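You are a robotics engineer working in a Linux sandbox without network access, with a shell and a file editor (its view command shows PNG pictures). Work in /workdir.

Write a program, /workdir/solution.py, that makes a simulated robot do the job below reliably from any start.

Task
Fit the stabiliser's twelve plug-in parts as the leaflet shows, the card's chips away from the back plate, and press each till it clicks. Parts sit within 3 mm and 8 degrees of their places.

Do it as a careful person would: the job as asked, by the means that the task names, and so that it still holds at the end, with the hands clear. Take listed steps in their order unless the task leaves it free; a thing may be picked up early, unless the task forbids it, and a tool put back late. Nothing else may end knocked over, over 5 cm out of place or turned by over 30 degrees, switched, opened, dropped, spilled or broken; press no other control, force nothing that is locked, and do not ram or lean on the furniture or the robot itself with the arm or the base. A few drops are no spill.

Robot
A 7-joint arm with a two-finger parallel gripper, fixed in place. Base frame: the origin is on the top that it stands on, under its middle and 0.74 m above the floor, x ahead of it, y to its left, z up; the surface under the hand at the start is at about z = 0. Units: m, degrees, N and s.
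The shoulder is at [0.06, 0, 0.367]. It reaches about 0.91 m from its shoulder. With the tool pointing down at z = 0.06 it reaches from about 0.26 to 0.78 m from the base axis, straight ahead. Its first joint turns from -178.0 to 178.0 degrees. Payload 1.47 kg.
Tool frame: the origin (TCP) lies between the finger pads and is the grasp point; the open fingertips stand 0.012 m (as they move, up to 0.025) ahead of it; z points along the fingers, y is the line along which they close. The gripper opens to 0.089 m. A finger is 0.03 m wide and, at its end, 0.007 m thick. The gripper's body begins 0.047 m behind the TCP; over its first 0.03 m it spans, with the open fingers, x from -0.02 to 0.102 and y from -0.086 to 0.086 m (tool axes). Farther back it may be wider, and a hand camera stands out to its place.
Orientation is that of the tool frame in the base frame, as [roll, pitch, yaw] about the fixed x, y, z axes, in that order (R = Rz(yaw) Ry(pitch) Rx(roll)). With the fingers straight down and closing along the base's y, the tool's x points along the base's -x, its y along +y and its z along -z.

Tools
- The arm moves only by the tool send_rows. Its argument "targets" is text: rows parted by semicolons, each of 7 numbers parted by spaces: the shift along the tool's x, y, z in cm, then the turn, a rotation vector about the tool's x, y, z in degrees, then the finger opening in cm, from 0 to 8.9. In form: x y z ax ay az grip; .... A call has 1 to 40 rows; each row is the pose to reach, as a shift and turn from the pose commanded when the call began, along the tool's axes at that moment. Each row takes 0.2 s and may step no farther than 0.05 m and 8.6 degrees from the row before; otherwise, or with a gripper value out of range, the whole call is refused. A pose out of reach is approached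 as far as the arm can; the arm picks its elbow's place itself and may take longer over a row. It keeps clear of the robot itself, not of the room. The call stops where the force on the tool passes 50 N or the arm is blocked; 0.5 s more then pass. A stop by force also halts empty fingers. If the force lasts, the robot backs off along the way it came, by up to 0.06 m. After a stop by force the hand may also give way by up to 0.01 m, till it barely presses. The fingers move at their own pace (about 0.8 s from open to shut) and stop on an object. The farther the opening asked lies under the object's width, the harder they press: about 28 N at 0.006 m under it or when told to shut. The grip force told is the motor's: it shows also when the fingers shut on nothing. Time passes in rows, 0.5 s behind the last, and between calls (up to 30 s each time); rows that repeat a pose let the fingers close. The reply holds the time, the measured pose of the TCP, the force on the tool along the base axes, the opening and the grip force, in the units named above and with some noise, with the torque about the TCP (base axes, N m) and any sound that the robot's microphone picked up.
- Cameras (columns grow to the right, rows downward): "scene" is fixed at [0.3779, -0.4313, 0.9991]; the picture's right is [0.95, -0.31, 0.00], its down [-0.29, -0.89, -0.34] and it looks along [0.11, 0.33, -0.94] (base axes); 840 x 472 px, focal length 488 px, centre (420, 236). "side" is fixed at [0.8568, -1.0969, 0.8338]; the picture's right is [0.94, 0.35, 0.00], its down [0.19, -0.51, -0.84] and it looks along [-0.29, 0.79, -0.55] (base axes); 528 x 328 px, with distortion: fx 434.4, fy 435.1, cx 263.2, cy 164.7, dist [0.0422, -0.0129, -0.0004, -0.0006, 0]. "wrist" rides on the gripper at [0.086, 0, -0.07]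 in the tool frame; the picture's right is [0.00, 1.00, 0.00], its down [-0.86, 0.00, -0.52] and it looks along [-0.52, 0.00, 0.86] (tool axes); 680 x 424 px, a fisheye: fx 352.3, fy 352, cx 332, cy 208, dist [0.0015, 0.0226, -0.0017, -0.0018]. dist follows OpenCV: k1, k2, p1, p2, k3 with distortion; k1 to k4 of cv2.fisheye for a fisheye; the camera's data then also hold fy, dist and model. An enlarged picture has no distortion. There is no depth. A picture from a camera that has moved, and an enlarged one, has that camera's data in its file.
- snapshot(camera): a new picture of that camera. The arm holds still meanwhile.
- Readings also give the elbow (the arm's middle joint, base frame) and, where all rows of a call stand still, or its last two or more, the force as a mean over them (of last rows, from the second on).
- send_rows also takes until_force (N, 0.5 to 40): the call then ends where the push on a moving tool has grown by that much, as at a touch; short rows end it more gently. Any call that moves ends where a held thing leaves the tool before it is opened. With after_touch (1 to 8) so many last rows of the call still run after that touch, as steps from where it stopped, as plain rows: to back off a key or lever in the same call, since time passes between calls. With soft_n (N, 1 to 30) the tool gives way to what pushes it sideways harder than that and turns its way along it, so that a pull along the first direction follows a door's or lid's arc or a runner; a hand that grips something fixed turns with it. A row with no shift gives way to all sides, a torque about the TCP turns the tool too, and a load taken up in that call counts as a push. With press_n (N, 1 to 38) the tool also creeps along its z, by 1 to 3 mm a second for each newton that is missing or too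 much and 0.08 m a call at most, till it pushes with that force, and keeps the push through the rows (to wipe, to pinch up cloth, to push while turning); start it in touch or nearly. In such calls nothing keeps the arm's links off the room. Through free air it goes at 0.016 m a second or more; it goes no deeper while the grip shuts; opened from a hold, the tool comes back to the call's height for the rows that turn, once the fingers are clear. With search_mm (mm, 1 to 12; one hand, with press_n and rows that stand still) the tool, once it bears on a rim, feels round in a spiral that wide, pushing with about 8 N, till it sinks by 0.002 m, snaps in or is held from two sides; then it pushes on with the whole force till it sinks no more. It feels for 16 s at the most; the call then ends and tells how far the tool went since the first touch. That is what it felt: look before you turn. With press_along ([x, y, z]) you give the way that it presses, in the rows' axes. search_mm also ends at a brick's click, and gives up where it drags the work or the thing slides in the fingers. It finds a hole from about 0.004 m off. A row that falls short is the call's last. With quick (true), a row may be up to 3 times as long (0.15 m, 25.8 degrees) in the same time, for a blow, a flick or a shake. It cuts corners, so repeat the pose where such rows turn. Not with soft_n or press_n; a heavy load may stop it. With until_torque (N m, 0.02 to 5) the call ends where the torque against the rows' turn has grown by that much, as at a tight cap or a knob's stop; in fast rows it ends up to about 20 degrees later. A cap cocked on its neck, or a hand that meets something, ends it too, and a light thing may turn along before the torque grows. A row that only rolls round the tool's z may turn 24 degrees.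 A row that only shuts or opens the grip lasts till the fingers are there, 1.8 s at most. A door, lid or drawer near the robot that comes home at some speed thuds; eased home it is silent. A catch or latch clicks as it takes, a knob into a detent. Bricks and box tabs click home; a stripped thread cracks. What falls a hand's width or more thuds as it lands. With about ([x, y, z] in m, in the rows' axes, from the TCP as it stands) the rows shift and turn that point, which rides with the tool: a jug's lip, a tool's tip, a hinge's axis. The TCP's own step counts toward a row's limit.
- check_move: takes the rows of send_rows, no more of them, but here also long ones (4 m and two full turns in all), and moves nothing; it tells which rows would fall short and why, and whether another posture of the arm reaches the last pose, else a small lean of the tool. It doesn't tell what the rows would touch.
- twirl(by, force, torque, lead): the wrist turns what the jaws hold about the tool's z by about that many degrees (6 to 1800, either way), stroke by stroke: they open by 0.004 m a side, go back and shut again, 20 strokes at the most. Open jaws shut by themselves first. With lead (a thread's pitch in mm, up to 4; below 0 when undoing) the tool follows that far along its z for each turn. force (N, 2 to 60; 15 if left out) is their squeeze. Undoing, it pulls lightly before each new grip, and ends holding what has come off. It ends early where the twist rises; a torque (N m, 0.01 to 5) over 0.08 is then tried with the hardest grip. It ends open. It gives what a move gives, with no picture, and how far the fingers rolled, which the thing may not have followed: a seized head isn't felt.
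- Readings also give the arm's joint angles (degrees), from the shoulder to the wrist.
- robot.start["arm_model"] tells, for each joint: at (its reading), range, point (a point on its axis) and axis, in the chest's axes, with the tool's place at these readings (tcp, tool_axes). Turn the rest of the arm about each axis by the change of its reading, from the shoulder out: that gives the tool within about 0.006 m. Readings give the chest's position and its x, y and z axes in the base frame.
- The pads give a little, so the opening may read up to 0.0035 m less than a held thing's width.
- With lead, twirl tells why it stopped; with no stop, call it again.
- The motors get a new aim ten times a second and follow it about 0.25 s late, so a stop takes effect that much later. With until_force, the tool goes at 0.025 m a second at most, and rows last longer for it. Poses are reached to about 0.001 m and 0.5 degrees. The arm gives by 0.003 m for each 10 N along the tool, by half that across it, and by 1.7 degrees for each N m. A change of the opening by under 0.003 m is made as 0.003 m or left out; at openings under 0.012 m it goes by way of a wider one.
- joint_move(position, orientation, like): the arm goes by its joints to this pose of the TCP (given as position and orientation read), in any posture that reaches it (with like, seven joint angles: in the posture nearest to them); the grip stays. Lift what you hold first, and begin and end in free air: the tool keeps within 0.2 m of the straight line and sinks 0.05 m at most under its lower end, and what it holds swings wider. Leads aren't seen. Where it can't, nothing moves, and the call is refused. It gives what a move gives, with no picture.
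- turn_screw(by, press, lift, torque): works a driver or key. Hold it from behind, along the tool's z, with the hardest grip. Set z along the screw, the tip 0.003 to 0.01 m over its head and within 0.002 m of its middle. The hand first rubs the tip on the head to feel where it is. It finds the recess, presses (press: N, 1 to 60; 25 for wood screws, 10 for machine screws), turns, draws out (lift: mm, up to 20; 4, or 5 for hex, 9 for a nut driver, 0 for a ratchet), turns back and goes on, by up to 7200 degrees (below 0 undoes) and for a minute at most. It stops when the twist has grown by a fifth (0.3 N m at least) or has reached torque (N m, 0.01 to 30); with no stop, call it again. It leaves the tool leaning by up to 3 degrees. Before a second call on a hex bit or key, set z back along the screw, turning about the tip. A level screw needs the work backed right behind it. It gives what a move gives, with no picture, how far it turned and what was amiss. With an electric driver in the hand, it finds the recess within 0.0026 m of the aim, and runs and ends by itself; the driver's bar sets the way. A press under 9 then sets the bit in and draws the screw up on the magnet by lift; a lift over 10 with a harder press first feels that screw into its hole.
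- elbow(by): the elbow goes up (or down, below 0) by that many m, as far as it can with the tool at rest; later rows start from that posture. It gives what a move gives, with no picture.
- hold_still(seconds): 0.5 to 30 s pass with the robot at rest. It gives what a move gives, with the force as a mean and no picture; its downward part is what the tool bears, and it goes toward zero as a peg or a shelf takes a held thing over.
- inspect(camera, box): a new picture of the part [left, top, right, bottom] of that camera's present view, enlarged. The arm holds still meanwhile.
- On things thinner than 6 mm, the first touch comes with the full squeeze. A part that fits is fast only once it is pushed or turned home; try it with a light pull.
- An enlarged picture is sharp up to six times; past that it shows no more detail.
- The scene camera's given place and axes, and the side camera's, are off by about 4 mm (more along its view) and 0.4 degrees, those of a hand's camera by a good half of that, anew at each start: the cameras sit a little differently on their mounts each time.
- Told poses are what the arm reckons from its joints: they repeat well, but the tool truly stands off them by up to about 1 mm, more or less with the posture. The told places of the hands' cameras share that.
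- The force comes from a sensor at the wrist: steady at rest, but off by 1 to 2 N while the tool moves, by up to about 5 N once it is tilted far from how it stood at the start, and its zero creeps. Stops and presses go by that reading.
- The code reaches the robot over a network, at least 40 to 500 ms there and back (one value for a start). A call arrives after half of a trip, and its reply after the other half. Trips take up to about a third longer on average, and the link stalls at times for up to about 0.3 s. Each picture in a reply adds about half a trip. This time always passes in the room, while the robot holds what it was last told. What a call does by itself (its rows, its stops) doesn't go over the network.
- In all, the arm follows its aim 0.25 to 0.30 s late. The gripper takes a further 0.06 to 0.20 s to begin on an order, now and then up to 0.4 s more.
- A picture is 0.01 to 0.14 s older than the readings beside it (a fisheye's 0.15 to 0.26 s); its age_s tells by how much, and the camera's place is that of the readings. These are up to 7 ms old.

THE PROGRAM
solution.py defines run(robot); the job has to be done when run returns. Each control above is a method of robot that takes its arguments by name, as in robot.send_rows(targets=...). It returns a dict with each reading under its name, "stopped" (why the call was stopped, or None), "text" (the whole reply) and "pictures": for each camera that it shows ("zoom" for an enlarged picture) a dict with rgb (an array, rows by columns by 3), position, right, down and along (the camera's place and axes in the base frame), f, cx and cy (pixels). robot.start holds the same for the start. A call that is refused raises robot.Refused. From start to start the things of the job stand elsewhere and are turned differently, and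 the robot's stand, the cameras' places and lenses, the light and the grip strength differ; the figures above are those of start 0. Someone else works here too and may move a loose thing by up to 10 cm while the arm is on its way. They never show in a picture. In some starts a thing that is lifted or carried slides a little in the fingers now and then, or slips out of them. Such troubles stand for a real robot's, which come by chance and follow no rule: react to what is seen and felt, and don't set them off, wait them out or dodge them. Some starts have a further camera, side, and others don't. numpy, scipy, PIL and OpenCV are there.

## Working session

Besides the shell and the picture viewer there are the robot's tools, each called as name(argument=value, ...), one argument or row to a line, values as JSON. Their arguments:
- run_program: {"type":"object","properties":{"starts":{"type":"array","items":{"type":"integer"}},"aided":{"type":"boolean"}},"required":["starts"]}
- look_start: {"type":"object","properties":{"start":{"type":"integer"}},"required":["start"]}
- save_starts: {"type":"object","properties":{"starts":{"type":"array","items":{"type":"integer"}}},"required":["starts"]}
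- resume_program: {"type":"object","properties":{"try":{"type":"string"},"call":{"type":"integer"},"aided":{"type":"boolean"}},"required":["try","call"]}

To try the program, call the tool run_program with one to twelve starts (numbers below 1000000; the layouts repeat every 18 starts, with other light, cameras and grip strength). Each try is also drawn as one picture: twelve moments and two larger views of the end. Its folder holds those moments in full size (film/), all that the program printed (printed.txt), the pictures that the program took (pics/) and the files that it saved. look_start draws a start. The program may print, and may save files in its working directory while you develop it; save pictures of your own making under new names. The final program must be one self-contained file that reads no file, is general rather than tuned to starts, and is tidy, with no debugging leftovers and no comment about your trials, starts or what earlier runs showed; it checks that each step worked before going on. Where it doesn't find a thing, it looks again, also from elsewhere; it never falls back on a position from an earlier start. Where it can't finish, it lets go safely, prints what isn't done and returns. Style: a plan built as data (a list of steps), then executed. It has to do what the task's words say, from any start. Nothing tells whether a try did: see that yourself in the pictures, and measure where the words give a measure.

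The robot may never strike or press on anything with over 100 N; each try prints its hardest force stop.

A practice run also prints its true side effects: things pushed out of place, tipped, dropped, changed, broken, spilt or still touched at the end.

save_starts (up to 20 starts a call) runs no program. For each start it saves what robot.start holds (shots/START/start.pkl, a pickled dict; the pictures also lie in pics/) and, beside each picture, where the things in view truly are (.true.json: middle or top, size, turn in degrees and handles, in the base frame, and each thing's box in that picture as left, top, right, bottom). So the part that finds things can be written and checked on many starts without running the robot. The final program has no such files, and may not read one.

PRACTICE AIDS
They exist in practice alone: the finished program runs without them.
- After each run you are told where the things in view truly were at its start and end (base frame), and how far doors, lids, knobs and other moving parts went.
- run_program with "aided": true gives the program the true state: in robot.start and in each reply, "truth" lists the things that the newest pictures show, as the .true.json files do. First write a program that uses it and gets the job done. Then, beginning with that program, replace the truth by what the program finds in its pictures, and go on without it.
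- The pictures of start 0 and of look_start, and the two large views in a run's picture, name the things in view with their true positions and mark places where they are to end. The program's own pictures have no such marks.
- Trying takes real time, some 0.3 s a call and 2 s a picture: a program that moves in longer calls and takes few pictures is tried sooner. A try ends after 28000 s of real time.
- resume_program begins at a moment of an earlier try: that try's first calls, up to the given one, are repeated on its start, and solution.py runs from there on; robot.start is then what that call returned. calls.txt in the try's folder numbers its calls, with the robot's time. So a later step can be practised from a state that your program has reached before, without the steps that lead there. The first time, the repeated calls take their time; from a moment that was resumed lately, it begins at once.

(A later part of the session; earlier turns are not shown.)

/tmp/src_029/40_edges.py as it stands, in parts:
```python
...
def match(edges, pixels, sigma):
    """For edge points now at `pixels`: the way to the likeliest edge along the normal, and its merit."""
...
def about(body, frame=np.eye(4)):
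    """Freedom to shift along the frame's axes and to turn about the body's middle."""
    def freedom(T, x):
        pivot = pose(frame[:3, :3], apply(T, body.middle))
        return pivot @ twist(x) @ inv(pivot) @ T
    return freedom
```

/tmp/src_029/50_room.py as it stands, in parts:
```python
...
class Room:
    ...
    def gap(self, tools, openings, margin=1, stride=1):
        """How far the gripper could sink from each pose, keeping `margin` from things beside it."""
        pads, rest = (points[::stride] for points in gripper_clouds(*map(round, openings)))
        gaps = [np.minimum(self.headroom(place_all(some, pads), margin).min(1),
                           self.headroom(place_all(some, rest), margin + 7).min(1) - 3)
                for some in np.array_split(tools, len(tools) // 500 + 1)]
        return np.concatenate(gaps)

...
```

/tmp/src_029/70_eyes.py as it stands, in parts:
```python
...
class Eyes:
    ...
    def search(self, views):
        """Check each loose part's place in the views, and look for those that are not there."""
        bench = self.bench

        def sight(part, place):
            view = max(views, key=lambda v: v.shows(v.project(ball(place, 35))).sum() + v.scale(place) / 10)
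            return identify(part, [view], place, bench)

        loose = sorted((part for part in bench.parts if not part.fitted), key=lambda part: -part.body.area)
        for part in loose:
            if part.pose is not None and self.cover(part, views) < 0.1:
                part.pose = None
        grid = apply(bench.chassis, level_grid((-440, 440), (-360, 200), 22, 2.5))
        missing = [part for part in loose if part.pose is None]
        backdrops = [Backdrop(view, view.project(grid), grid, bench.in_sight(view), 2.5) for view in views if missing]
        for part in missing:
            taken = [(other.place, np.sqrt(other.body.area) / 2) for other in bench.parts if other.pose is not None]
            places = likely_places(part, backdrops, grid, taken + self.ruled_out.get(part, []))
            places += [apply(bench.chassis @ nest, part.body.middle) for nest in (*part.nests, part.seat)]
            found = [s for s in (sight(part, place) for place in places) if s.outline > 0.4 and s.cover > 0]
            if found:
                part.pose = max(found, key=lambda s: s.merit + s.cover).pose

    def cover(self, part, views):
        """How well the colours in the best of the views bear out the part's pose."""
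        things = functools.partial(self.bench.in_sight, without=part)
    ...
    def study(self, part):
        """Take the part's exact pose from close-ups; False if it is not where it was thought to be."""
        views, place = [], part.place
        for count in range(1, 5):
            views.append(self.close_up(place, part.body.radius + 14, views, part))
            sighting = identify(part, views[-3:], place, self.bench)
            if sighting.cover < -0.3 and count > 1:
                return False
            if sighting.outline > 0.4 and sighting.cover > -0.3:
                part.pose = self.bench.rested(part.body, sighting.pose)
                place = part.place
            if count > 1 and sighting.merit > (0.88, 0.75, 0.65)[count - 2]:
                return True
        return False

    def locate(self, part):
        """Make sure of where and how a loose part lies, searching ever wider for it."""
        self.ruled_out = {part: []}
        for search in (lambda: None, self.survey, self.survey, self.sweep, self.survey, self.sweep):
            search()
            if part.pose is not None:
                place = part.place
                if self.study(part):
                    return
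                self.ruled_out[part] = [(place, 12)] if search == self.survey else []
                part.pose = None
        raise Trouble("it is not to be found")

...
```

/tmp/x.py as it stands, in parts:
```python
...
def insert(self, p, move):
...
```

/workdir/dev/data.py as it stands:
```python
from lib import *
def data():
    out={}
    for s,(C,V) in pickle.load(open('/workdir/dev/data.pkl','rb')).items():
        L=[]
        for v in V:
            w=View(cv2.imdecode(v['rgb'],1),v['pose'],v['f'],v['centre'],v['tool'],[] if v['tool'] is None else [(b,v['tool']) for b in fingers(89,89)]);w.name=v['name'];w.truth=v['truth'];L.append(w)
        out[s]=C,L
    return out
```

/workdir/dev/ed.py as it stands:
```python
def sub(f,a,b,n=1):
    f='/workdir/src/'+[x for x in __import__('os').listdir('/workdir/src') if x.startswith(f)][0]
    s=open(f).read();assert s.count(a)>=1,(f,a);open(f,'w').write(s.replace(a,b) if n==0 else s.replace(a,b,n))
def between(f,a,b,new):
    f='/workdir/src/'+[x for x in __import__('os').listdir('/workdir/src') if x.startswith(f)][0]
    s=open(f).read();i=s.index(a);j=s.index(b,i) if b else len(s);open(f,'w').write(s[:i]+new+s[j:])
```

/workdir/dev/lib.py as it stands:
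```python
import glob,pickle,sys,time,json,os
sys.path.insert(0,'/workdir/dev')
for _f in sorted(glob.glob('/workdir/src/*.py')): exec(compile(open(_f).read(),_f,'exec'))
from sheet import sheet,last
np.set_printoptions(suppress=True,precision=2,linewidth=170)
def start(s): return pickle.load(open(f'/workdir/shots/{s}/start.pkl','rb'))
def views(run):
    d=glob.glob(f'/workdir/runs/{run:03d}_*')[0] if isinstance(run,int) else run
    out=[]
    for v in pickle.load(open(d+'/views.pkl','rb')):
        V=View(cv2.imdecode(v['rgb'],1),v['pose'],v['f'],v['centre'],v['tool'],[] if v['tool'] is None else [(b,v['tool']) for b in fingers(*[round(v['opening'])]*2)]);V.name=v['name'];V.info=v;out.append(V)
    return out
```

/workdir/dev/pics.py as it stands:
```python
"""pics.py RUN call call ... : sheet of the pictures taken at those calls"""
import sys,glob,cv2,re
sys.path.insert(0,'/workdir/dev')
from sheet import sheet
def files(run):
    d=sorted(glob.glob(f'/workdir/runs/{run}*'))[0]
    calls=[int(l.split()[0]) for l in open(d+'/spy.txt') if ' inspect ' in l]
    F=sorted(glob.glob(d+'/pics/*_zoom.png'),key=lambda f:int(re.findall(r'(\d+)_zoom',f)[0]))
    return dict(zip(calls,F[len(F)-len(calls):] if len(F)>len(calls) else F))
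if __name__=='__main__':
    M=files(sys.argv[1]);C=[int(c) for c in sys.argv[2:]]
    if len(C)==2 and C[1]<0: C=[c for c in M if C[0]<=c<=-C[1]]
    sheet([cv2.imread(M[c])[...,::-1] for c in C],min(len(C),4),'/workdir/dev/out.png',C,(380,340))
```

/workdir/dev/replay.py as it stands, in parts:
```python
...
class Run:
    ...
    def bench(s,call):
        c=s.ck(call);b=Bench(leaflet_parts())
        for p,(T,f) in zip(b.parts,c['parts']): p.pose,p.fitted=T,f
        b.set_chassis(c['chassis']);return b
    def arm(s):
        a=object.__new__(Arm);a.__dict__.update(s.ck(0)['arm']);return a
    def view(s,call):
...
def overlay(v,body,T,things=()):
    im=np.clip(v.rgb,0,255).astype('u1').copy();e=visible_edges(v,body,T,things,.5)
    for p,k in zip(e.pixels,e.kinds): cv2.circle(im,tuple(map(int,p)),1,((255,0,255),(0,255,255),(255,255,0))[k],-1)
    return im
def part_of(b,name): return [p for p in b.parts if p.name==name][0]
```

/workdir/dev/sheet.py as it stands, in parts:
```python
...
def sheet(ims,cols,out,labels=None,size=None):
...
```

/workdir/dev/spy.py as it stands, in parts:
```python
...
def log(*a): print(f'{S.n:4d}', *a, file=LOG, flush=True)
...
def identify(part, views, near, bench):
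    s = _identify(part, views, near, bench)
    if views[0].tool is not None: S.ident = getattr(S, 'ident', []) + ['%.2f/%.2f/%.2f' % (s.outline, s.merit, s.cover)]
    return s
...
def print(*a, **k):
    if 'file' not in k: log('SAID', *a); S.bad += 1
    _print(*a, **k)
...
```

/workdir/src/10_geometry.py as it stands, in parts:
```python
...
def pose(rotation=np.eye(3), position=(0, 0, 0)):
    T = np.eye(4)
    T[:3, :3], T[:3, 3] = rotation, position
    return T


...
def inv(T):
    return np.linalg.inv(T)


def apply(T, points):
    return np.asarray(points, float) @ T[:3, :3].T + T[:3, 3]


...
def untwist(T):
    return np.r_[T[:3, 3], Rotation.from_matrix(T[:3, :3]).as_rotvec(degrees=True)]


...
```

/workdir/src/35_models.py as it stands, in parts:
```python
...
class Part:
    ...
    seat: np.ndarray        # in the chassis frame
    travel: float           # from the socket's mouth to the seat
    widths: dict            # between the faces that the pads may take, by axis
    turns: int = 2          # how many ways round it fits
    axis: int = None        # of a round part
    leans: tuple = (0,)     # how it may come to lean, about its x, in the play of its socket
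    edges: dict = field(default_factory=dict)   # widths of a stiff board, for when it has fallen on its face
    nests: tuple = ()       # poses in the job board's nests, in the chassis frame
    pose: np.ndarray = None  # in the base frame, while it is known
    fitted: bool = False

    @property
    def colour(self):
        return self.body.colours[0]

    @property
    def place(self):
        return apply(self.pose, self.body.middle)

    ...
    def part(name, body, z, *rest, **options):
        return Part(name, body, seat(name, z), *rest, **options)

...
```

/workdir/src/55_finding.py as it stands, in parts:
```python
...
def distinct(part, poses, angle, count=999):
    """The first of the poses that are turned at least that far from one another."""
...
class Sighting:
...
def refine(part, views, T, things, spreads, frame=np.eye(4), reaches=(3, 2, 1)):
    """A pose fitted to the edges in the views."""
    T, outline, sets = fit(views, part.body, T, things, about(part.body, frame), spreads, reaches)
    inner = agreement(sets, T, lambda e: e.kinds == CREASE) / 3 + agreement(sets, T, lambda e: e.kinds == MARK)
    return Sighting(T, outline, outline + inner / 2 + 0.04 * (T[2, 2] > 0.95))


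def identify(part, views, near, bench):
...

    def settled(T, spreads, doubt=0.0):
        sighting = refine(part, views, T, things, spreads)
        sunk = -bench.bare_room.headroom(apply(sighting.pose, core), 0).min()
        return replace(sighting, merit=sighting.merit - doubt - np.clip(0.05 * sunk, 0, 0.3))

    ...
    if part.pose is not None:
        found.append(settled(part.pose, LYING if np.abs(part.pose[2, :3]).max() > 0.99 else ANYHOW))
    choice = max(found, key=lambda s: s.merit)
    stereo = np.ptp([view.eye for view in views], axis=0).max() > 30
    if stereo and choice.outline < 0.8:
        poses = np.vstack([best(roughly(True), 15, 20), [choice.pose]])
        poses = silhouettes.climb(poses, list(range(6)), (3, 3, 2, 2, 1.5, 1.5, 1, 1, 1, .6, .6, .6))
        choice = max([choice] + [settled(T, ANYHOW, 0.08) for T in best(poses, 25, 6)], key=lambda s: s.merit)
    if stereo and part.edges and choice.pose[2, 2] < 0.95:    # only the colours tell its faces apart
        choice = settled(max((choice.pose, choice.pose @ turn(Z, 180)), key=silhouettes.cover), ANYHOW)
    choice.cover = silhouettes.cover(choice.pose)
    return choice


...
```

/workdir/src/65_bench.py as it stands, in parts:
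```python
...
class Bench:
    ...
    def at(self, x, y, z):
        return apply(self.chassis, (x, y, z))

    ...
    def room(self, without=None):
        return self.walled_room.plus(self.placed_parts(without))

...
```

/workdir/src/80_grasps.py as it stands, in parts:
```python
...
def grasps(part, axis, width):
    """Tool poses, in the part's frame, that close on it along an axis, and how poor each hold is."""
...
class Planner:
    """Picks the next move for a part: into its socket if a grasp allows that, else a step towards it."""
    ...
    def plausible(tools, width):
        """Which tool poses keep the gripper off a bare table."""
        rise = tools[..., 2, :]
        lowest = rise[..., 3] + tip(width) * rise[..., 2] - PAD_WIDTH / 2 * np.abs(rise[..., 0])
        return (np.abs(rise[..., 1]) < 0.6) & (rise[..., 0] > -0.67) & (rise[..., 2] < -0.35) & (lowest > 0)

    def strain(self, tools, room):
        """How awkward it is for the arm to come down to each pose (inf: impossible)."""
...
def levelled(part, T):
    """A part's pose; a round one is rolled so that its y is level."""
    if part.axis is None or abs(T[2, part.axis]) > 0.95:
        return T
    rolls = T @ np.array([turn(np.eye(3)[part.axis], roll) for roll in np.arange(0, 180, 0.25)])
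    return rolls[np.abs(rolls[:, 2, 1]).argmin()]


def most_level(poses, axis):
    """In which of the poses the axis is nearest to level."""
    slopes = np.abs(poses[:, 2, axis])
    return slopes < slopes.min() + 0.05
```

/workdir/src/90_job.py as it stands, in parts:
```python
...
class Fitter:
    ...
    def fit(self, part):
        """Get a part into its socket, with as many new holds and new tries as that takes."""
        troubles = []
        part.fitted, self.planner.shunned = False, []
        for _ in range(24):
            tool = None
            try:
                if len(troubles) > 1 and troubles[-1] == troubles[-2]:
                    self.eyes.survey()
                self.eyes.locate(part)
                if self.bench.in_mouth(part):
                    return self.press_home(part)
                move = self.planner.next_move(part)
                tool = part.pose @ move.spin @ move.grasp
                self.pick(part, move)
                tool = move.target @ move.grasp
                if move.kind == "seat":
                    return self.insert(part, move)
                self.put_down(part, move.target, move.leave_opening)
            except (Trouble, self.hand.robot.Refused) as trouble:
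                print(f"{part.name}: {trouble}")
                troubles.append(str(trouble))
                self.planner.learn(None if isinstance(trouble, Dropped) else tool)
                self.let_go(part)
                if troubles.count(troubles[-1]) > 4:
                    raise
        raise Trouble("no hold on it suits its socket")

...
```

```bash
cd /workdir/dev && cat > s2.py <<'E'
"""s2.py RUN c0 c1 NAME x y z : identify in the wrist views between two calls, near a chassis place"""
from replay import *
np.set_printoptions(suppress=True,precision=1,linewidth=200)
def show(items):
    ims=[];tags=[]
    for run,c0,c1,name,near in items:
        R=Run(run);b=R.bench(c1);p=part_of(b,name);p.pose=None
        C=[c for c in R.M if c0<c<=c1 and 'wrist' in R.lines[c]][:2];V=[R.view(c) for c in C]
        s=identify(p,V,b.at(*near),b)
        print(run,C,name,'%.2f/%.2f/%.2f'%(s.outline,s.merit,s.cover),apply(inv(b.chassis)@s.pose,p.body.middle),(s.pose[2,:3]*10).round(),flush=True)
        for v,c in zip(V,C): ims.append(overlay(v,p.body,s.pose));tags.append(f'{run[4:]} {c}')
    sheet(ims,4,'/workdir/dev/out.png',tags,(400,330))
if __name__=='__main__':
    show(eval(sys.argv[1]))
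E
g() { awk -v a=$2 -v b=$3 '$1>=a && $1<=b' ../runs/$1/log.txt | grep -v "flip\|real" | cut -c1-170; }; g 037_start1 543 620; g 037_start10 271 330; g 037_start7 927 945; g 037_start0 367 385
timeout 500 python3 -u s2.py "[('037_start1',306,312,'black relay',(13,-28,42)),('037_start1',550,577,'front fuse',(-132,-52,23)),('037_start10',278,300,'rear fuse',(-135,-48,23)),('037_start7',930,942,'pilot lamp',(16,-58,31)),('037_start0',370,384,'front fuse',(-119,-140,16)),('037_start10',532,558,'fuse cover',(-106,-81,40))]"
```

```text
 553  survey; missing []
 567  study True ['0.51/0.68/0.23', '0.47/0.74/0.22', '0.42/0.72/0.14', '0.38/0.67/0.09'] at [-301.2  117.1   16.4] up [ 0  0 10] truth-est [  -0.2 -239.5    6.9]
 567  move seat cost 4.7 w 37.8 16 16 lean 0 0 tip [0. 0. 0.]
 571  glance 0.50 [-1.3  0.5 -0. ]
 577 SAID front fuse: the fingers did not close on it
 592  study False ['0.49/0.77/0.26', '0.45/0.74/0.23', '0.32/0.60/0.14', '0.35/0.61/0.08'] at [-304.   117.3   16.4] up [ 0  0 10] truth-est [   1.6 -241.7    6.9]
 601  survey; missing []
 615  study True ['0.50/0.70/0.23', '0.45/0.75/0.22', '0.43/0.74/0.21', '0.37/0.67/0.09'] at [-298.3  116.7   14.7] up [ 0  0 10] truth-est [  -2.  -237.3    8.6]
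 615  move seat cost 4.9 w 37.8 16 16 lean 0 0 tip [0. 0. 0.]
 619 SAID front fuse: it no longer lies where it was seen
 281  survey; missing []
 296  study True ['0.46/0.74/0.22', '0.51/0.83/0.19', '0.40/0.74/0.17', '0.42/0.77/0.09'] at [-297.3  117.8   16.2] up [ 0  0 10] truth-est [ 112.5 -149.7    6.9]
 296  move seat cost 4.4 w 37.8 16 16 lean 0 0 tip [ 0. -0. -1.]
 300  glance 0.55 [ 0.6 -1.3  0. ]
 304 SAID rear fuse: the fingers did not close on it
 318  study True ['0.47/0.77/0.20', '0.43/0.76/0.18', '0.39/0.73/0.11', '0.42/0.78/0.05'] at [-295.4  116.5   16.2] up [ 0  0 10] truth-est [ 110.6 -148.4    6.9]
 318  move seat cost 4.6 w 10.2 16 16 lean 0 0 tip [ 0.  0. -1.]
 323  glance 0.42 [ 0.1  0.  -0. ]
 327 SAID rear fuse: the fingers did not close on it
 936  survey; missing []
 942  study True ['0.71/0.83/0.46', '0.73/0.88/0.34'] at [ 16.3 -59.2  31.1] up [ 0 10  0] truth-est [ 1.  -1.1 -0.2]
 942 SAID pilot lamp: the fingers cannot get at it
 377  survey; missing []
 384  study True ['0.63/1.22/0.87', '0.78/1.22/0.65'] at [-119.1 -140.2   16. ] up [ 0  3 -9] truth-est [-0.   0.3  0. ]
 384 SAID front fuse: the fingers cannot get at it
037_start1 [309, 312] black relay 0.32/0.45/-0.34 [ 13.  -39.8  42.4] [ 0. -0. 10.]
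037_start1 [558, 561] front fuse 0.00/-0.20/-1.00 [-132.   -52.    19.3] [2. 9. 3.]
037_start10 [286, 289] rear fuse 0.00/-0.19/-1.00 [-135.   -48.    19.3] [2. 9. 3.]
037_start7 [939, 942] pilot lamp 0.73/0.88/0.33 [ 16.3 -59.2  31. ] [ 0. 10. -0.]
037_start0 [381, 384] front fuse 0.77/1.26/0.65 [-119.1 -140.2   16. ] [-0. -1. 10.]
037_start10 [547, 550] fuse cover 0.63/0.37/0.34 [-106.1  -81.9   36.7] [-0. -3. -9.]
```

View /workdir/dev/out.png

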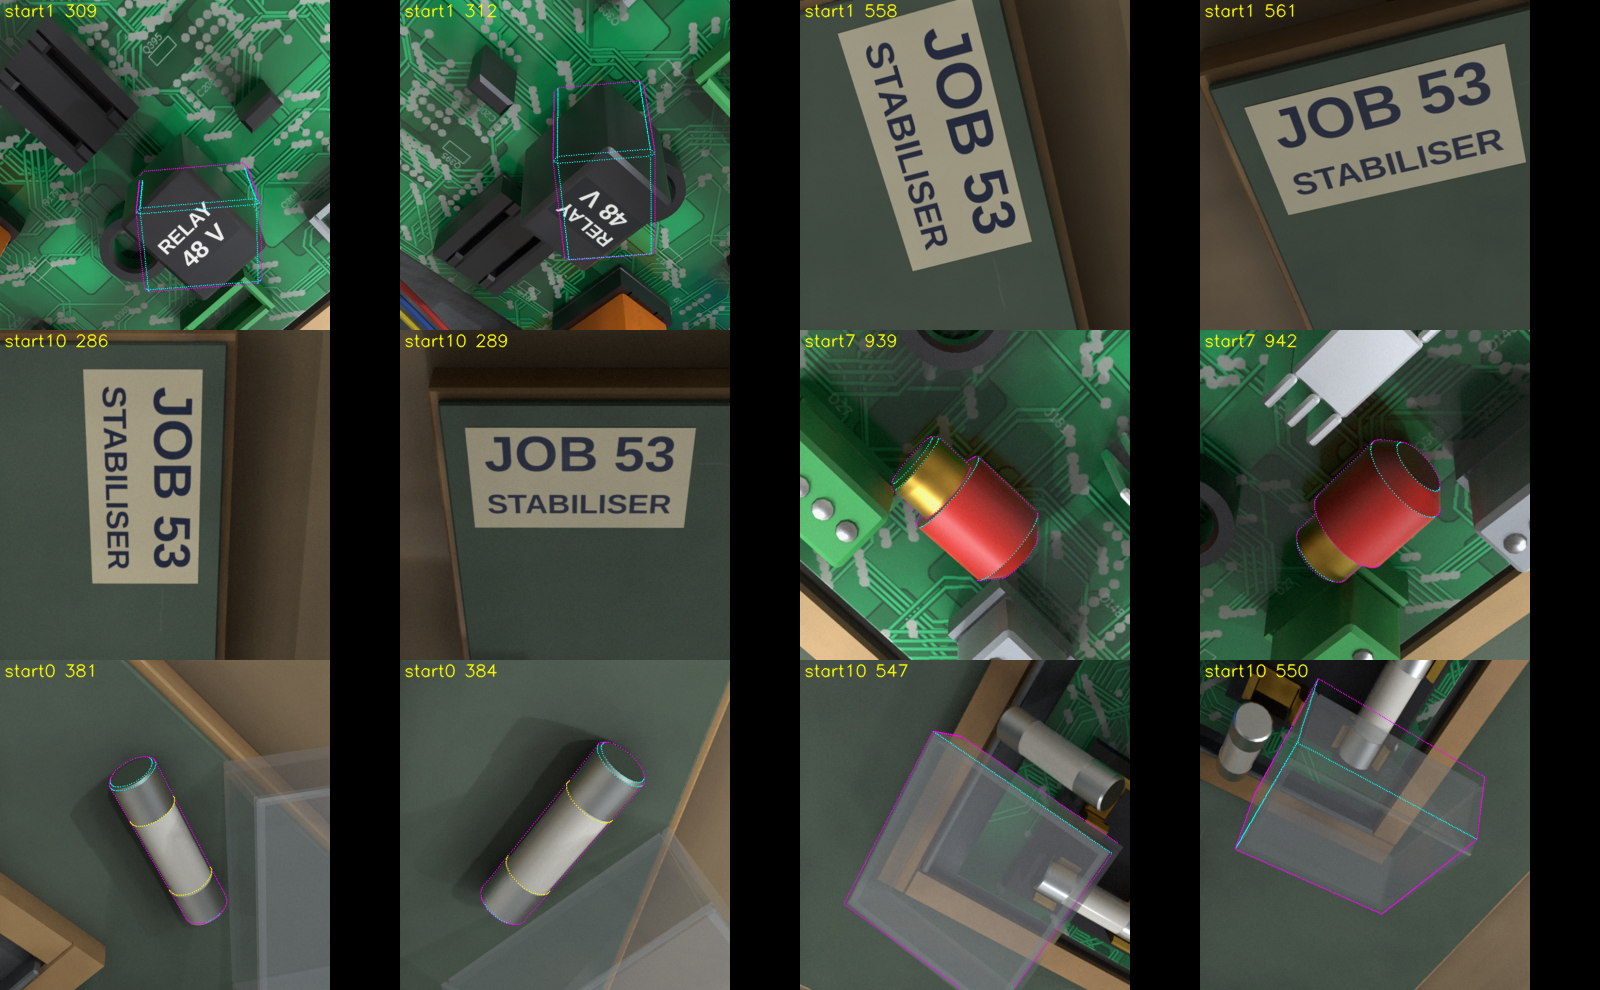

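```bash
cd /workdir/dev && g() { awk -v a=$2 -v b=$3 '$1>=a && $1<=b' ../runs/$1/log.txt | grep -v "flip\|real" | cut -c1-170; }; g 037_start7 351 467; cat > /tmp/v2.py <<'E'
import sys; sys.path.insert(0,'/workdir/dev')
from replay import *
np.set_printoptions(suppress=True,precision=1,linewidth=200)
R=Run('037_start0');b=R.bench(387);p=part_of(b,'front fuse');print(untwist(inv(b.chassis)@p.pose),untwist(inv(b.chassis)@part_of(b,'fuse cover').pose))
P=Planner(R.arm(),b);room=b.room(p)
for axis,w in p.widths.items():
    tools,cost=grasps(p,axis,w);starts=levelled(p,p.pose)@p.spins;starts=starts[most_level(starts,axis)]
    if axis==0: starts=starts[:1]
    T=(starts[:,None]@tools).reshape(-1,4,4);ok=P.plausible(T,w);T=T[ok]
    g=room.gap(T,(w,w+6),1);print(axis,len(starts),ok.sum(),(g>.7).sum(),g.max(), np.isfinite(P.strain(T[g>.7],room)).sum() if (g>.7).any() else 0)
print(p.pose[2,:3],starts[:,2,:3])
E
python3 /tmp/v2.py
```

```text
 357  study True ['0.80/1.30/0.92', '0.65/1.28/0.85'] at [-255.3  -31.8   22.9] up [ 0  0 10] truth-est [ 0.8 -1.1  0. ]
 357  move seat cost 10.3 w 10.2 16 16 lean 1 0 tip [8. 0. 0.]
 361  glance 0.69 [ 0.7 -0.1 -0. ]
 367 SAID front fuse: the fingers did not close on it
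 376  study False ['0.46/1.10/-0.97', '0.44/1.05/-0.98'] at [-255.7  -31.2   22.9] up [ 0  0 10] truth-est [-97.9 115.  -18. ]
 384  survey; missing []
 391  study True ['0.61/1.16/0.75', '0.61/1.18/0.68'] at [-267.8 -182.9    4.7] up [ 0  0 10] truth-est [ 1.  -0.6 -0.1]
 391  move seat cost 7.9 w 10.2 10 10 lean 10 10 tip [-8.2 -0.   0.6]
 395  glance 0.52 [0.7 0.3 0. ]
 402  picked 9.9 28N
 406  in hand [0.1 0.  0.1] truth-est [ 0.9 -1.3 -0.3]
 407  socket [-0.6 -0.5 -0.2  0.  -0.  -0.2]
 412    *  F=[-1.0, 0.3, 14.9] w=9.9/28.2   
 413    *  F=[-3.1, -2.9, 30.9] w=9.9/27.9   
 414    *  F=[1.7, 2.2, 1.8] w=9.9/28.4   
 414  release; off seat [-1.8 -0.2  1.4] [1.7 2.2 1.8]
 416  press home
 420    *  F=[-3.0, -3.3, 21.6] w=0.0/22.6   
 421    *  F=[-5.8, -6.1, 39.9] w=0.0/22.0   
 422    *  F=[0.3, 0.0, 1.4] w=0.0/22.4   
 424 SAID front fuse: it does not click home
 432  study True ['0.73/1.26/0.16', '0.69/1.33/0.04'] at [-73.1 -72.6  37.2] up [-1  0 10] truth-est [ 0.3 -0.8  0.7]
 432  press home
 436    *  F=[-3.9, -4.7, 23.7] w=0.0/18.4   
 437    *  F=[-4.5, -6.6, 39.1] w=0.0/21.6   
 438    *  F=[0.2, 0.1, 1.1] w=0.0/18.9   
 440 SAID front fuse: it does not click home
 451  survey; missing []
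 457  study True ['0.67/1.25/0.17', '0.71/1.25/0.15'] at [-72.9 -72.7  37. ] up [-1  0 10] truth-est [ 0.6 -0.8 -0.1]
 457  press home
 461    *  F=[-3.0, -2.2, 21.9] w=0.0/22.3   
 462    *  F=[-3.8, -3.1, 36.0] w=0.0/21.9 snap  
 463    *  F=[0.1, 0.3, 2.0] w=0.0/22.1   
 467  seated True 0.78 [-1.7  0.5 -1.7 -0.1 -0.2  0. ] truth-est [1.6 0.1 0.3]
[-119.1 -140.2   16.   159.1  -28.9   -4.7] [-151.4 -160.4   11.2    0.6    0.   137.8]
0 1 5005 0 -16.302698 0
1 4 25180 0 -15.072248 0
[ 0.   0.3 -0.9] [[ 0. -0. -1.]
 [ 0.  0.  1.]
 [-0.  0. -1.]
 [-0. -0.  1.]]
```

```bash
cd /workdir && python3 - <<'E'
import glob,re,collections,numpy as np
D=collections.defaultdict(list)
for d in sorted(glob.glob('runs/02[89]*')+glob.glob('runs/03*')):
    name=None
    for l in open(d+'/log.txt'):
        m=re.match(r' *(\d+) ([A-Z ]+) real',l)
        if m: name=m.group(2).lower().split()[-1]
        if ' study True' in l:
            v=re.findall(r"'([-\d./]+)'",l);n=len(v)
            o,me,c=map(float,v[-1].split('/'));D[name].append((o,me,c))
            if o<0.6 or c<0: print(d[5:],l.split()[0],name,v[-3:],l[l.index(' at '):].strip()[:90])
for k,v in D.items(): v=np.array(v);print(k,len(v),np.percentile(v,[0,5,50],axis=0).T.round(2).tolist())
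E
cat dev/t10.py dev/r1.py
```

```text
028_start20 500 sink ['0.63/1.24/0.09', '0.61/1.25/-0.23'] at [ 119.7 -289.6   12.3] up [ 0  0 10] truth-est [ 0.6  0.1 -0. ]
028_start21 277 fuse ['0.81/1.10/0.03', '0.80/1.10/-0.03'] at [-71.2 -46.3  36.1] up [ 0  1 10] truth-est [ 0.7  0.1 -0.3]
028_start21 377 card ['0.84/1.12/0.02', '0.76/1.05/-0.12'] at [190.3  54.5  34.3] up [ 0  0 10] truth-est [ 0.2  0.3 -0.1]
028_start42 301 fuse ['0.57/0.69/0.58', '0.55/0.71/0.54', '0.52/0.68/0.50'] at [   1.9 -289.4    4.5] up [ 0  0 10] truth-est [ 0.6  0.1 -0.1]
028_start42 571 sink ['0.63/1.17/0.23', '0.67/1.24/-0.16'] at [  -0.1 -290.    12.4] up [ 0  0 10] truth-est [ 0.6  0.5 -0. ]
033_start43 389 card ['0.45/0.53/-0.25', '0.79/0.82/-0.13', '0.65/0.80/-0.13'] at [164.6  46.8  16.8] up [0 9 3] truth-est [-1.6  0.8  4.2]
034_start47 130 relay ['0.96/1.16/0.19', '0.93/1.11/-0.02'] at [  40.1 -289.5   19.1] up [ 0  0 10]
035_start60 315 fuse ['0.48/0.96/0.82', '0.53/1.07/0.81'] at [  -0.9 -290.4    4.7] up [ 0  0 10]
035_start62 299 card ['0.82/1.11/0.02', '0.85/1.14/-0.01'] at [189.9  54.7  33.8] up [ 0  0 10]
035_start62 356 block ['0.87/1.05/0.49', '0.90/1.10/-0.19'] at [   0.3 -250.2   11.1] up [ 0  0 10]
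036_start108 334 card ['0.84/1.13/-0.02', '0.77/1.06/-0.12'] at [189.3  56.6  33.8] up [ 0  1 10]
036_start112 387 block ['0.86/1.04/0.56', '0.89/1.08/-0.11'] at [   0.4 -250.    11.2] up [ 0  0 10]
036_start117 155 relay ['0.96/1.16/0.33', '0.90/1.10/-0.04'] at [  -0.1 -290.2   18.7] up [ 0  0 10]
037_start1 567 fuse ['0.47/0.74/0.22', '0.42/0.72/0.14', '0.38/0.67/0.09'] at [-301.2  117.1   16.4] up [ 0  0 10] truth-est [  -0.2 -239.5    6.9]
037_start1 615 fuse ['0.45/0.75/0.22', '0.43/0.74/0.21', '0.37/0.67/0.09'] at [-298.3  116.7   14.7] up [ 0  0 10] truth-est [  -2.  -237.3    8.6]
037_start1 657 fuse ['0.45/0.74/0.22', '0.42/0.71/0.18', '0.42/0.70/0.11'] at [-295.7  117.    16.4] up [ 0  0 10] truth-est [  -4.  -235.7    6.9]
037_start1 706 fuse ['0.44/0.73/0.19', '0.38/0.68/0.19', '0.39/0.65/0.09'] at [-300.6  116.8   16.4] up [ 0  0 10] truth-est [  -0.5 -238.9    6.9]
037_start10 296 fuse ['0.51/0.83/0.19', '0.40/0.74/0.17', '0.42/0.77/0.09'] at [-297.3  117.8   16.2] up [ 0  0 10] truth-est [ 112.5 -149.7    6.9]
037_start10 318 fuse ['0.43/0.76/0.18', '0.39/0.73/0.11', '0.42/0.78/0.05'] at [-295.4  116.5   16.2] up [ 0  0 10] truth-est [ 110.6 -148.4    6.9]
037_start10 371 fuse ['0.45/0.80/-0.27', '0.37/0.73/-0.28', '0.46/0.81/0.07'] at [-297.2  117.5   16.2] up [ 0  0 10] truth-est [ 112.4 -149.5    6.9]
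037_start10 647 cover ['0.74/0.95/0.08', '0.86/0.76/-0.05', '0.52/0.78/-0.07'] at [-72.  -62.6  36.1] up [ 0  0 10] truth-est [ 0.1 -0.5  0.8]
037_start10 669 cover ['0.53/0.74/-0.08', '0.52/0.75/-0.07', '0.54/0.76/-0.04'] at [-71.9 -62.1  36.3] up [ 0  0 10] truth-est [-0.  -2.   0.6]
037_start10 687 cover ['0.69/0.93/0.03', '0.87/1.07/-0.06'] at [-71.7 -62.9  36.4] up [ 0  1 10] truth-est [-0.1 -0.2  0.5]
037_start2 272 fuse ['0.70/0.57/0.61', '0.58/1.00/0.48'] at [-127.9  -42.4   23.5] up [-3  8 -5] truth-est [-0.  -0.6  0.5]
037_start3 340 fuse ['0.54/1.07/0.79', '0.56/1.09/0.77'] at [-147.1 -224.     4.9] up [ 0  0 10] truth-est [-1.  -0.  -0.1]
037_start5 307 fuse ['0.70/0.67/0.62', '0.47/0.58/0.33', '0.59/1.04/0.46'] at [-123.4  -63.6   25.2] up [-3 10  0] truth-est [-0.6  0.4 -0.3]
037_start9 600 card ['0.84/1.12/0.00', '0.82/1.10/-0.02'] at [189.8  54.4  33.8] up [ 0  0 10] truth-est [0.5 0.7 0.4]
relay 235 [[0.73, 0.79, 0.91], [0.85, 0.92, 1.07], [-0.04, 0.28, 0.58]]
fuse 92 [[0.37, 0.42, 0.69], [0.65, 0.74, 1.31], [-0.03, 0.09, 0.85]]
cover 44 [[0.52, 0.65, 0.87], [0.7, 0.78, 1.05], [-0.07, -0.0, 0.86]]
card 59 [[0.62, 0.68, 0.81], [0.65, 0.73, 1.05], [-0.13, -0.03, 0.33]]
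block 156 [[0.76, 0.81, 0.91], [0.89, 0.96, 1.06], [-0.19, 0.38, 0.76]]
cap 32 [[0.84, 0.91, 0.95], [1.04, 1.11, 1.15], [0.46, 0.62, 0.93]]
sink 67 [[0.6, 0.62, 0.76], [0.72, 1.17, 1.37], [-0.23, 0.08, 0.76]]
lamp 74 [[0.67, 0.73, 0.92], [0.82, 0.88, 1.11], [0.14, 0.24, 0.52]]
from data import *
from pm import draw
D=data();ims=[];lab=[]
for s in map(int,sys.argv[1:]):
    C,V=D[s];b=Bench(leaflet_parts());b.set_chassis(C)
    vs=[v for v in V if v.name=='scene'];g=colour_gains(vs,b.in_sight)
    for v in vs: v.rgb=balanced(v.rgb,g)
    TR=[v.truth for v in V if v.truth][::2]
    grid=apply(C,level_grid((-430,430),(-300,170),22,2.5));t0=time.time()
    B=[Backdrop(v,v.project(grid),grid,b.in_sight(v),2.5) for v in vs]
    for p in sorted(b.parts,key=lambda p:-p.body.radius):
        t0=time.time();out=[]
        for c in likely_places(p,B,grid,[(apply(q.pose,q.body.middle),q.body.radius*.8) for q in b.parts if q.pose is not None])+[(C@n)[:3,3] for n in p.nests]:
            v=max(vs,key=lambda v:v.shows(v.project(ball(c,40))).sum()*1e4+v.f)
            r=identify(p,[v],c,b);out.append(r)
        tt=[np.array(t['centre'])*1000 for t in TR if t['name']==p.name or('cartr' in t['name'] and p.name.endswith('fuse'))]
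        er=lambda r:min(np.linalg.norm((apply(r.pose,p.body.middle)-c)[:2]) for c in tt)
        out.sort(key=lambda r:-(r.merit+r.cover))
        if not out or er(out[0])>4 or out[0].outline<.8 or out[0].cover<.4 or any(r.merit+r.cover>1 and er(r)>9 for r in out[1:]): print(s,f'{p.name:17s}',' | '.join('%3.0f c%.2f o%.2f m%.2f'%(er(r),r.cover,r.outline,r.merit) for r in out[:4]),'t%.1f'%(time.time()-t0))
        if out: p.pose=out[0].pose
"""regression on logged close-ups of a part, without prior: r1.py NAME [standing]"""
from replay import *
import lib
name=sys.argv[1];only=len(sys.argv)>2
_r=lib.refine;found=[]
def spyr(*a,**k):
    s=_r(*a,**k);found.append(s);return s
lib.refine=spyr
ims=[];tags=[]
for d in sorted(glob.glob('/workdir/runs/02[3468]*')+glob.glob('/workdir/runs/0[3-9]*')):
    if not os.path.exists(d+'/spy.txt') or not glob.glob(d+'/ck*'): continue
    R=Run(os.path.basename(d));cur=None
    for l in open(d+'/log.txt'):
        m=re.match(r' *(\d+) ([A-Z ]+) real',l)
        if m: cur=m.group(2).lower();c0=int(m.group(1))
        if ' survey' in l: c0=int(l.split()[0])
        if cur and cur.endswith(name) and ' study ' in l and 'truth' in l:
            c1=int(l.split()[0]);g=[np.array(x.split(),float) for x in re.findall(r'\[([-\d. ]*)\]',l)]
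            b=R.bench(c1);p=part_of(b,cur);p.pose=None;near=apply(b.chassis,g[0])+g[2]
            if only and not (g[0][1]<-200 and near[2]>9): continue
            C=[c for c in R.M if c0<c<=c1 and 'wrist' in R.lines[c]][:2];V=[R.view(c) for c in C];found.clear();t=time.time()
            s=identify(p,V,near+[1,-1,0],b);rivals=[f for f in found if p.angle(f.pose,s.pose)>45]
            r=max(rivals,key=lambda f:f.merit) if rivals else None
            print(os.path.basename(d)[:3],os.path.basename(d)[9:],c1,'%.2f/%.2f/%.2f'%(s.outline,s.merit,s.cover),(s.pose[2,:3]*10).round().astype(int),'err',(apply(s.pose,p.body.middle)-near).round(1),
                  'rival %.2f %s %d'%(r.merit,(r.pose[2,:3]*10).round().astype(int),p.angle(r.pose,s.pose)) if r else '','%.0fs'%(time.time()-t),flush=True)
            ims.append(overlay(V[-1],p.body,s.pose));tags.append(c1)
sheet(ims[:24],6,'/workdir/dev/out.png',tags[:24],(250,230))
```

```bash
cd /workdir/dev && cp -r ../src /tmp/src_037 && cat > /tmp/e1.py <<'E'
import sys; sys.path.insert(0,'/workdir/dev')
from ed import *
# prior near the last known place, ranking by outline and cover
sub('35','''    pose: np.ndarray = None  # in the base frame, while it is known
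''','''    pose: np.ndarray = None  # in the base frame, while it is known
    last_seen: np.ndarray = None    # where it last lay for certain, or left the fingers
''')
sub('70','''            places += [apply(bench.chassis @ nest, part.body.middle) for nest in (*part.nests, part.seat)]
            found = [s for s in (sight(part, place) for place in places) if s.outline > 0.4 and s.cover > 0]
            if found:
                part.pose = max(found, key=lambda s: s.merit + s.cover).pose
''','''            places += [apply(bench.chassis @ nest, part.body.middle) for nest in (*part.nests, part.seat)]
            places += [] if part.last_seen is None else [part.last_seen]
            found = [s for s in (sight(part, place) for place in places) if s.outline > 0.4 and s.cover > -0.3]
            best = max(found, key=functools.partial(credit, part), default=None)
            if best and credit(part, best) > 0:
                part.pose = best.pose
''')
sub('70','''        loose = sorted(''','''        def credit(part, sighting):
            place = apply(sighting.pose, part.body.middle)
            if any(np.hypot(*(place - other)[:2]) < radius for other, radius in self.ruled_out.get(part, [])):
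                return 0
            strayed = 0 if part.last_seen is None else np.hypot(*(place - part.last_seen)[:2])
            return sighting.outline + sighting.merit / 4 + sighting.cover - np.clip(strayed / 300 - 0.2, 0, 0.5)

        loose = sorted(''')
sub('70','''            if count > 1 and sighting.merit > (0.88, 0.75, 0.65)[count - 2]:
                return True''','''            plain = sighting.outline + max(sighting.cover, 0) / 2 > 0.55
            if count > 1 and plain and sighting.merit > (0.88, 0.75, 0.65)[count - 2]:
                part.last_seen = place
                return True''')
sub('70','''        for search in (lambda: None, self.survey, self.survey, self.sweep, self.survey, self.sweep):
            search()
            if part.pose is not None:
                place = part.place
                if self.study(part):
                    return
                self.ruled_out[part] = [(place, 12)] if search == self.survey else []
                part.pose = None
''','''        for search in (None, self.survey, self.survey, self.survey, self.sweep, self.survey, self.sweep):
            if search == self.sweep:
                self.ruled_out[part] = []
            if search:
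                search()
            if part.pose is not None:
                place = part.place
                if self.study(part):
                    return
                self.ruled_out[part] += [(place, 12)] if search else []
                part.pose = None
''')
sub('90','''                troubles.append(str(trouble))
''','''                troubles.append(str(trouble))
                if part.pose is None and tool is not None:
                    part.last_seen = self.hand.pose[:3, 3]
''')
# edges alone among look-alikes
sub('55','''    if stereo and part.edges and''','''    if stereo and choice.outline < 0.6:     # among things of its own colour, only the edges show how it is turned
        turned_ = (about(body)(choice.pose, [0, 0, 0, 0, 0, yaw]) for yaw in range(0, 360, 15))
        found = [settled(T, (8, 8, 2, 2, 2, 10), reaches=(7, 5, 3, 2, 1)) for T in distinct(part, turned_, 10)]
        choice = max([choice] + found, key=lambda s: s.merit)
    if stereo and part.edges and''')
sub('55','''    def settled(T, spreads, doubt=0.0):
        sighting = refine(part, views, T, things, spreads)''','''    def settled(T, spreads, doubt=0.0, **options):
        sighting = refine(part, views, T, things, spreads, **options)''')
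E
python3 /tmp/e1.py; grep -n "frame" ../src/55_finding.py ../src/70_eyes.py | head; timeout 300 python3 -u s2.py "[('037_start1',306,312,'black relay',(13,-28,42)),('037_start1',320,326,'black relay',(13,-28,42)),('037_start1',362,369,'black relay',(13,-45,42))]"; timeout 270 python3 -u s1.py '037_start1' 037_start9 037_start10
```

```text
../src/55_finding.py:137:def refine(part, views, T, things, spreads, frame=np.eye(4), reaches=(3, 2, 1)):
../src/55_finding.py:139:    T, outline, sets = fit(views, part.body, T, things, about(part.body, frame), spreads, reaches)
../src/55_finding.py:208:    """Where a held part is in the tool's frame: it may have slid down between the pads."""
../src/70_eyes.py:230:        """The pose of a held part in the tool's frame, set right from the wrist camera's picture."""
037_start1 [309, 312] black relay 0.62/0.81/-0.33 [ 13.7 -36.9  41.9] [-0.  0. 10.]
037_start1 [323, 326] black relay 0.25/0.34/-0.50 [ 12.1 -40.7  41.3] [ -0.   0. -10.]
037_start1 [366, 369] black relay 0.46/0.53/-0.06 [ 18.4 -39.4  41.6] [-3.  1.  9.]
start1 87 blue relay [ -44. -115.   26.] flew 80 ERR 4 
start1 197 orange relay [  -2. -113.   30.] flew 3 ERR 0 
start1 296 black relay [ 14. -36.  42.] flew 7 ERR 9 9:0.79/0.98/0.24 274:0.45/0.25/0.07 96:0.27/0.09/-0.07 110:0.24/0.35/-0.03 98:0.27/0.37/-0.03 41:0.68/0.85/-0.34 10:0.71/0.88/0.24
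start1 542 front fuse [-132.  -52.   23.] flew 2 ERR 4 
start1 740 fuse cover [-109.  -70.   41.] flew 9 ERR 13 13:0.77/0.60/0.51 262:0.45/0.18/0.40 393:0.51/0.26/0.38 304:0.66/0.44/0.39 253:0.61/0.39/0.40 38:0.50/0.73/-0.33 11:0.58/0.40/0.34
start1 811 control card [161.  -6.  14.] flew 50 ERR 0 
start1 839 control card [-186.  -39.   22.] flew 12 ERR 3 
start10 270 rear fuse [-185.  -32.   23.] flew 84 ERR 1 
start10 463 front fuse [-135.  -81.   22.] flew 28 ERR 260 1:0.81/0.98/0.66 261:0.36/0.52/0.39 260:0.84/1.42/0.30 274:0.45/0.81/0.40 260:0.84/1.41/0.30 69:0.49/1.13/-0.97 128:0.53/1.15/-0.96 73:0.43/1.08/-0.51 4:0.81/0.91/-0.08 5:0.79/0.91/-0.08 261:0.36/0.52/0.39 260:0.84/1.42/0.30 274:0.45/0.81/0.40 69:0.49/1.13/-0.97 128:0.53/1.15/-0.96 64:0.60/1.09/-0.44 43:0.37/0.43/-0.13
start10 530 fuse cover [-106.  -81.   40.] flew 6 ERR 2 
start10 800 green link block [  35. -197.   12.] flew 29 ERR 2 
start10 1087 pilot lamp [ -4. -56.  36.] flew 0 ERR 1 
start9 90 blue relay [-66. -23.  40.] flew 15 ERR 4 
start9 289 black relay [ 9.  6. 49.] flew 10 ERR 2 
start9 765 grey link block [  32. -126.   23.] flew 1 ERR 1 
start9 881 heat sink [ 37. -83.  36.] flew 4 ERR 2 
```

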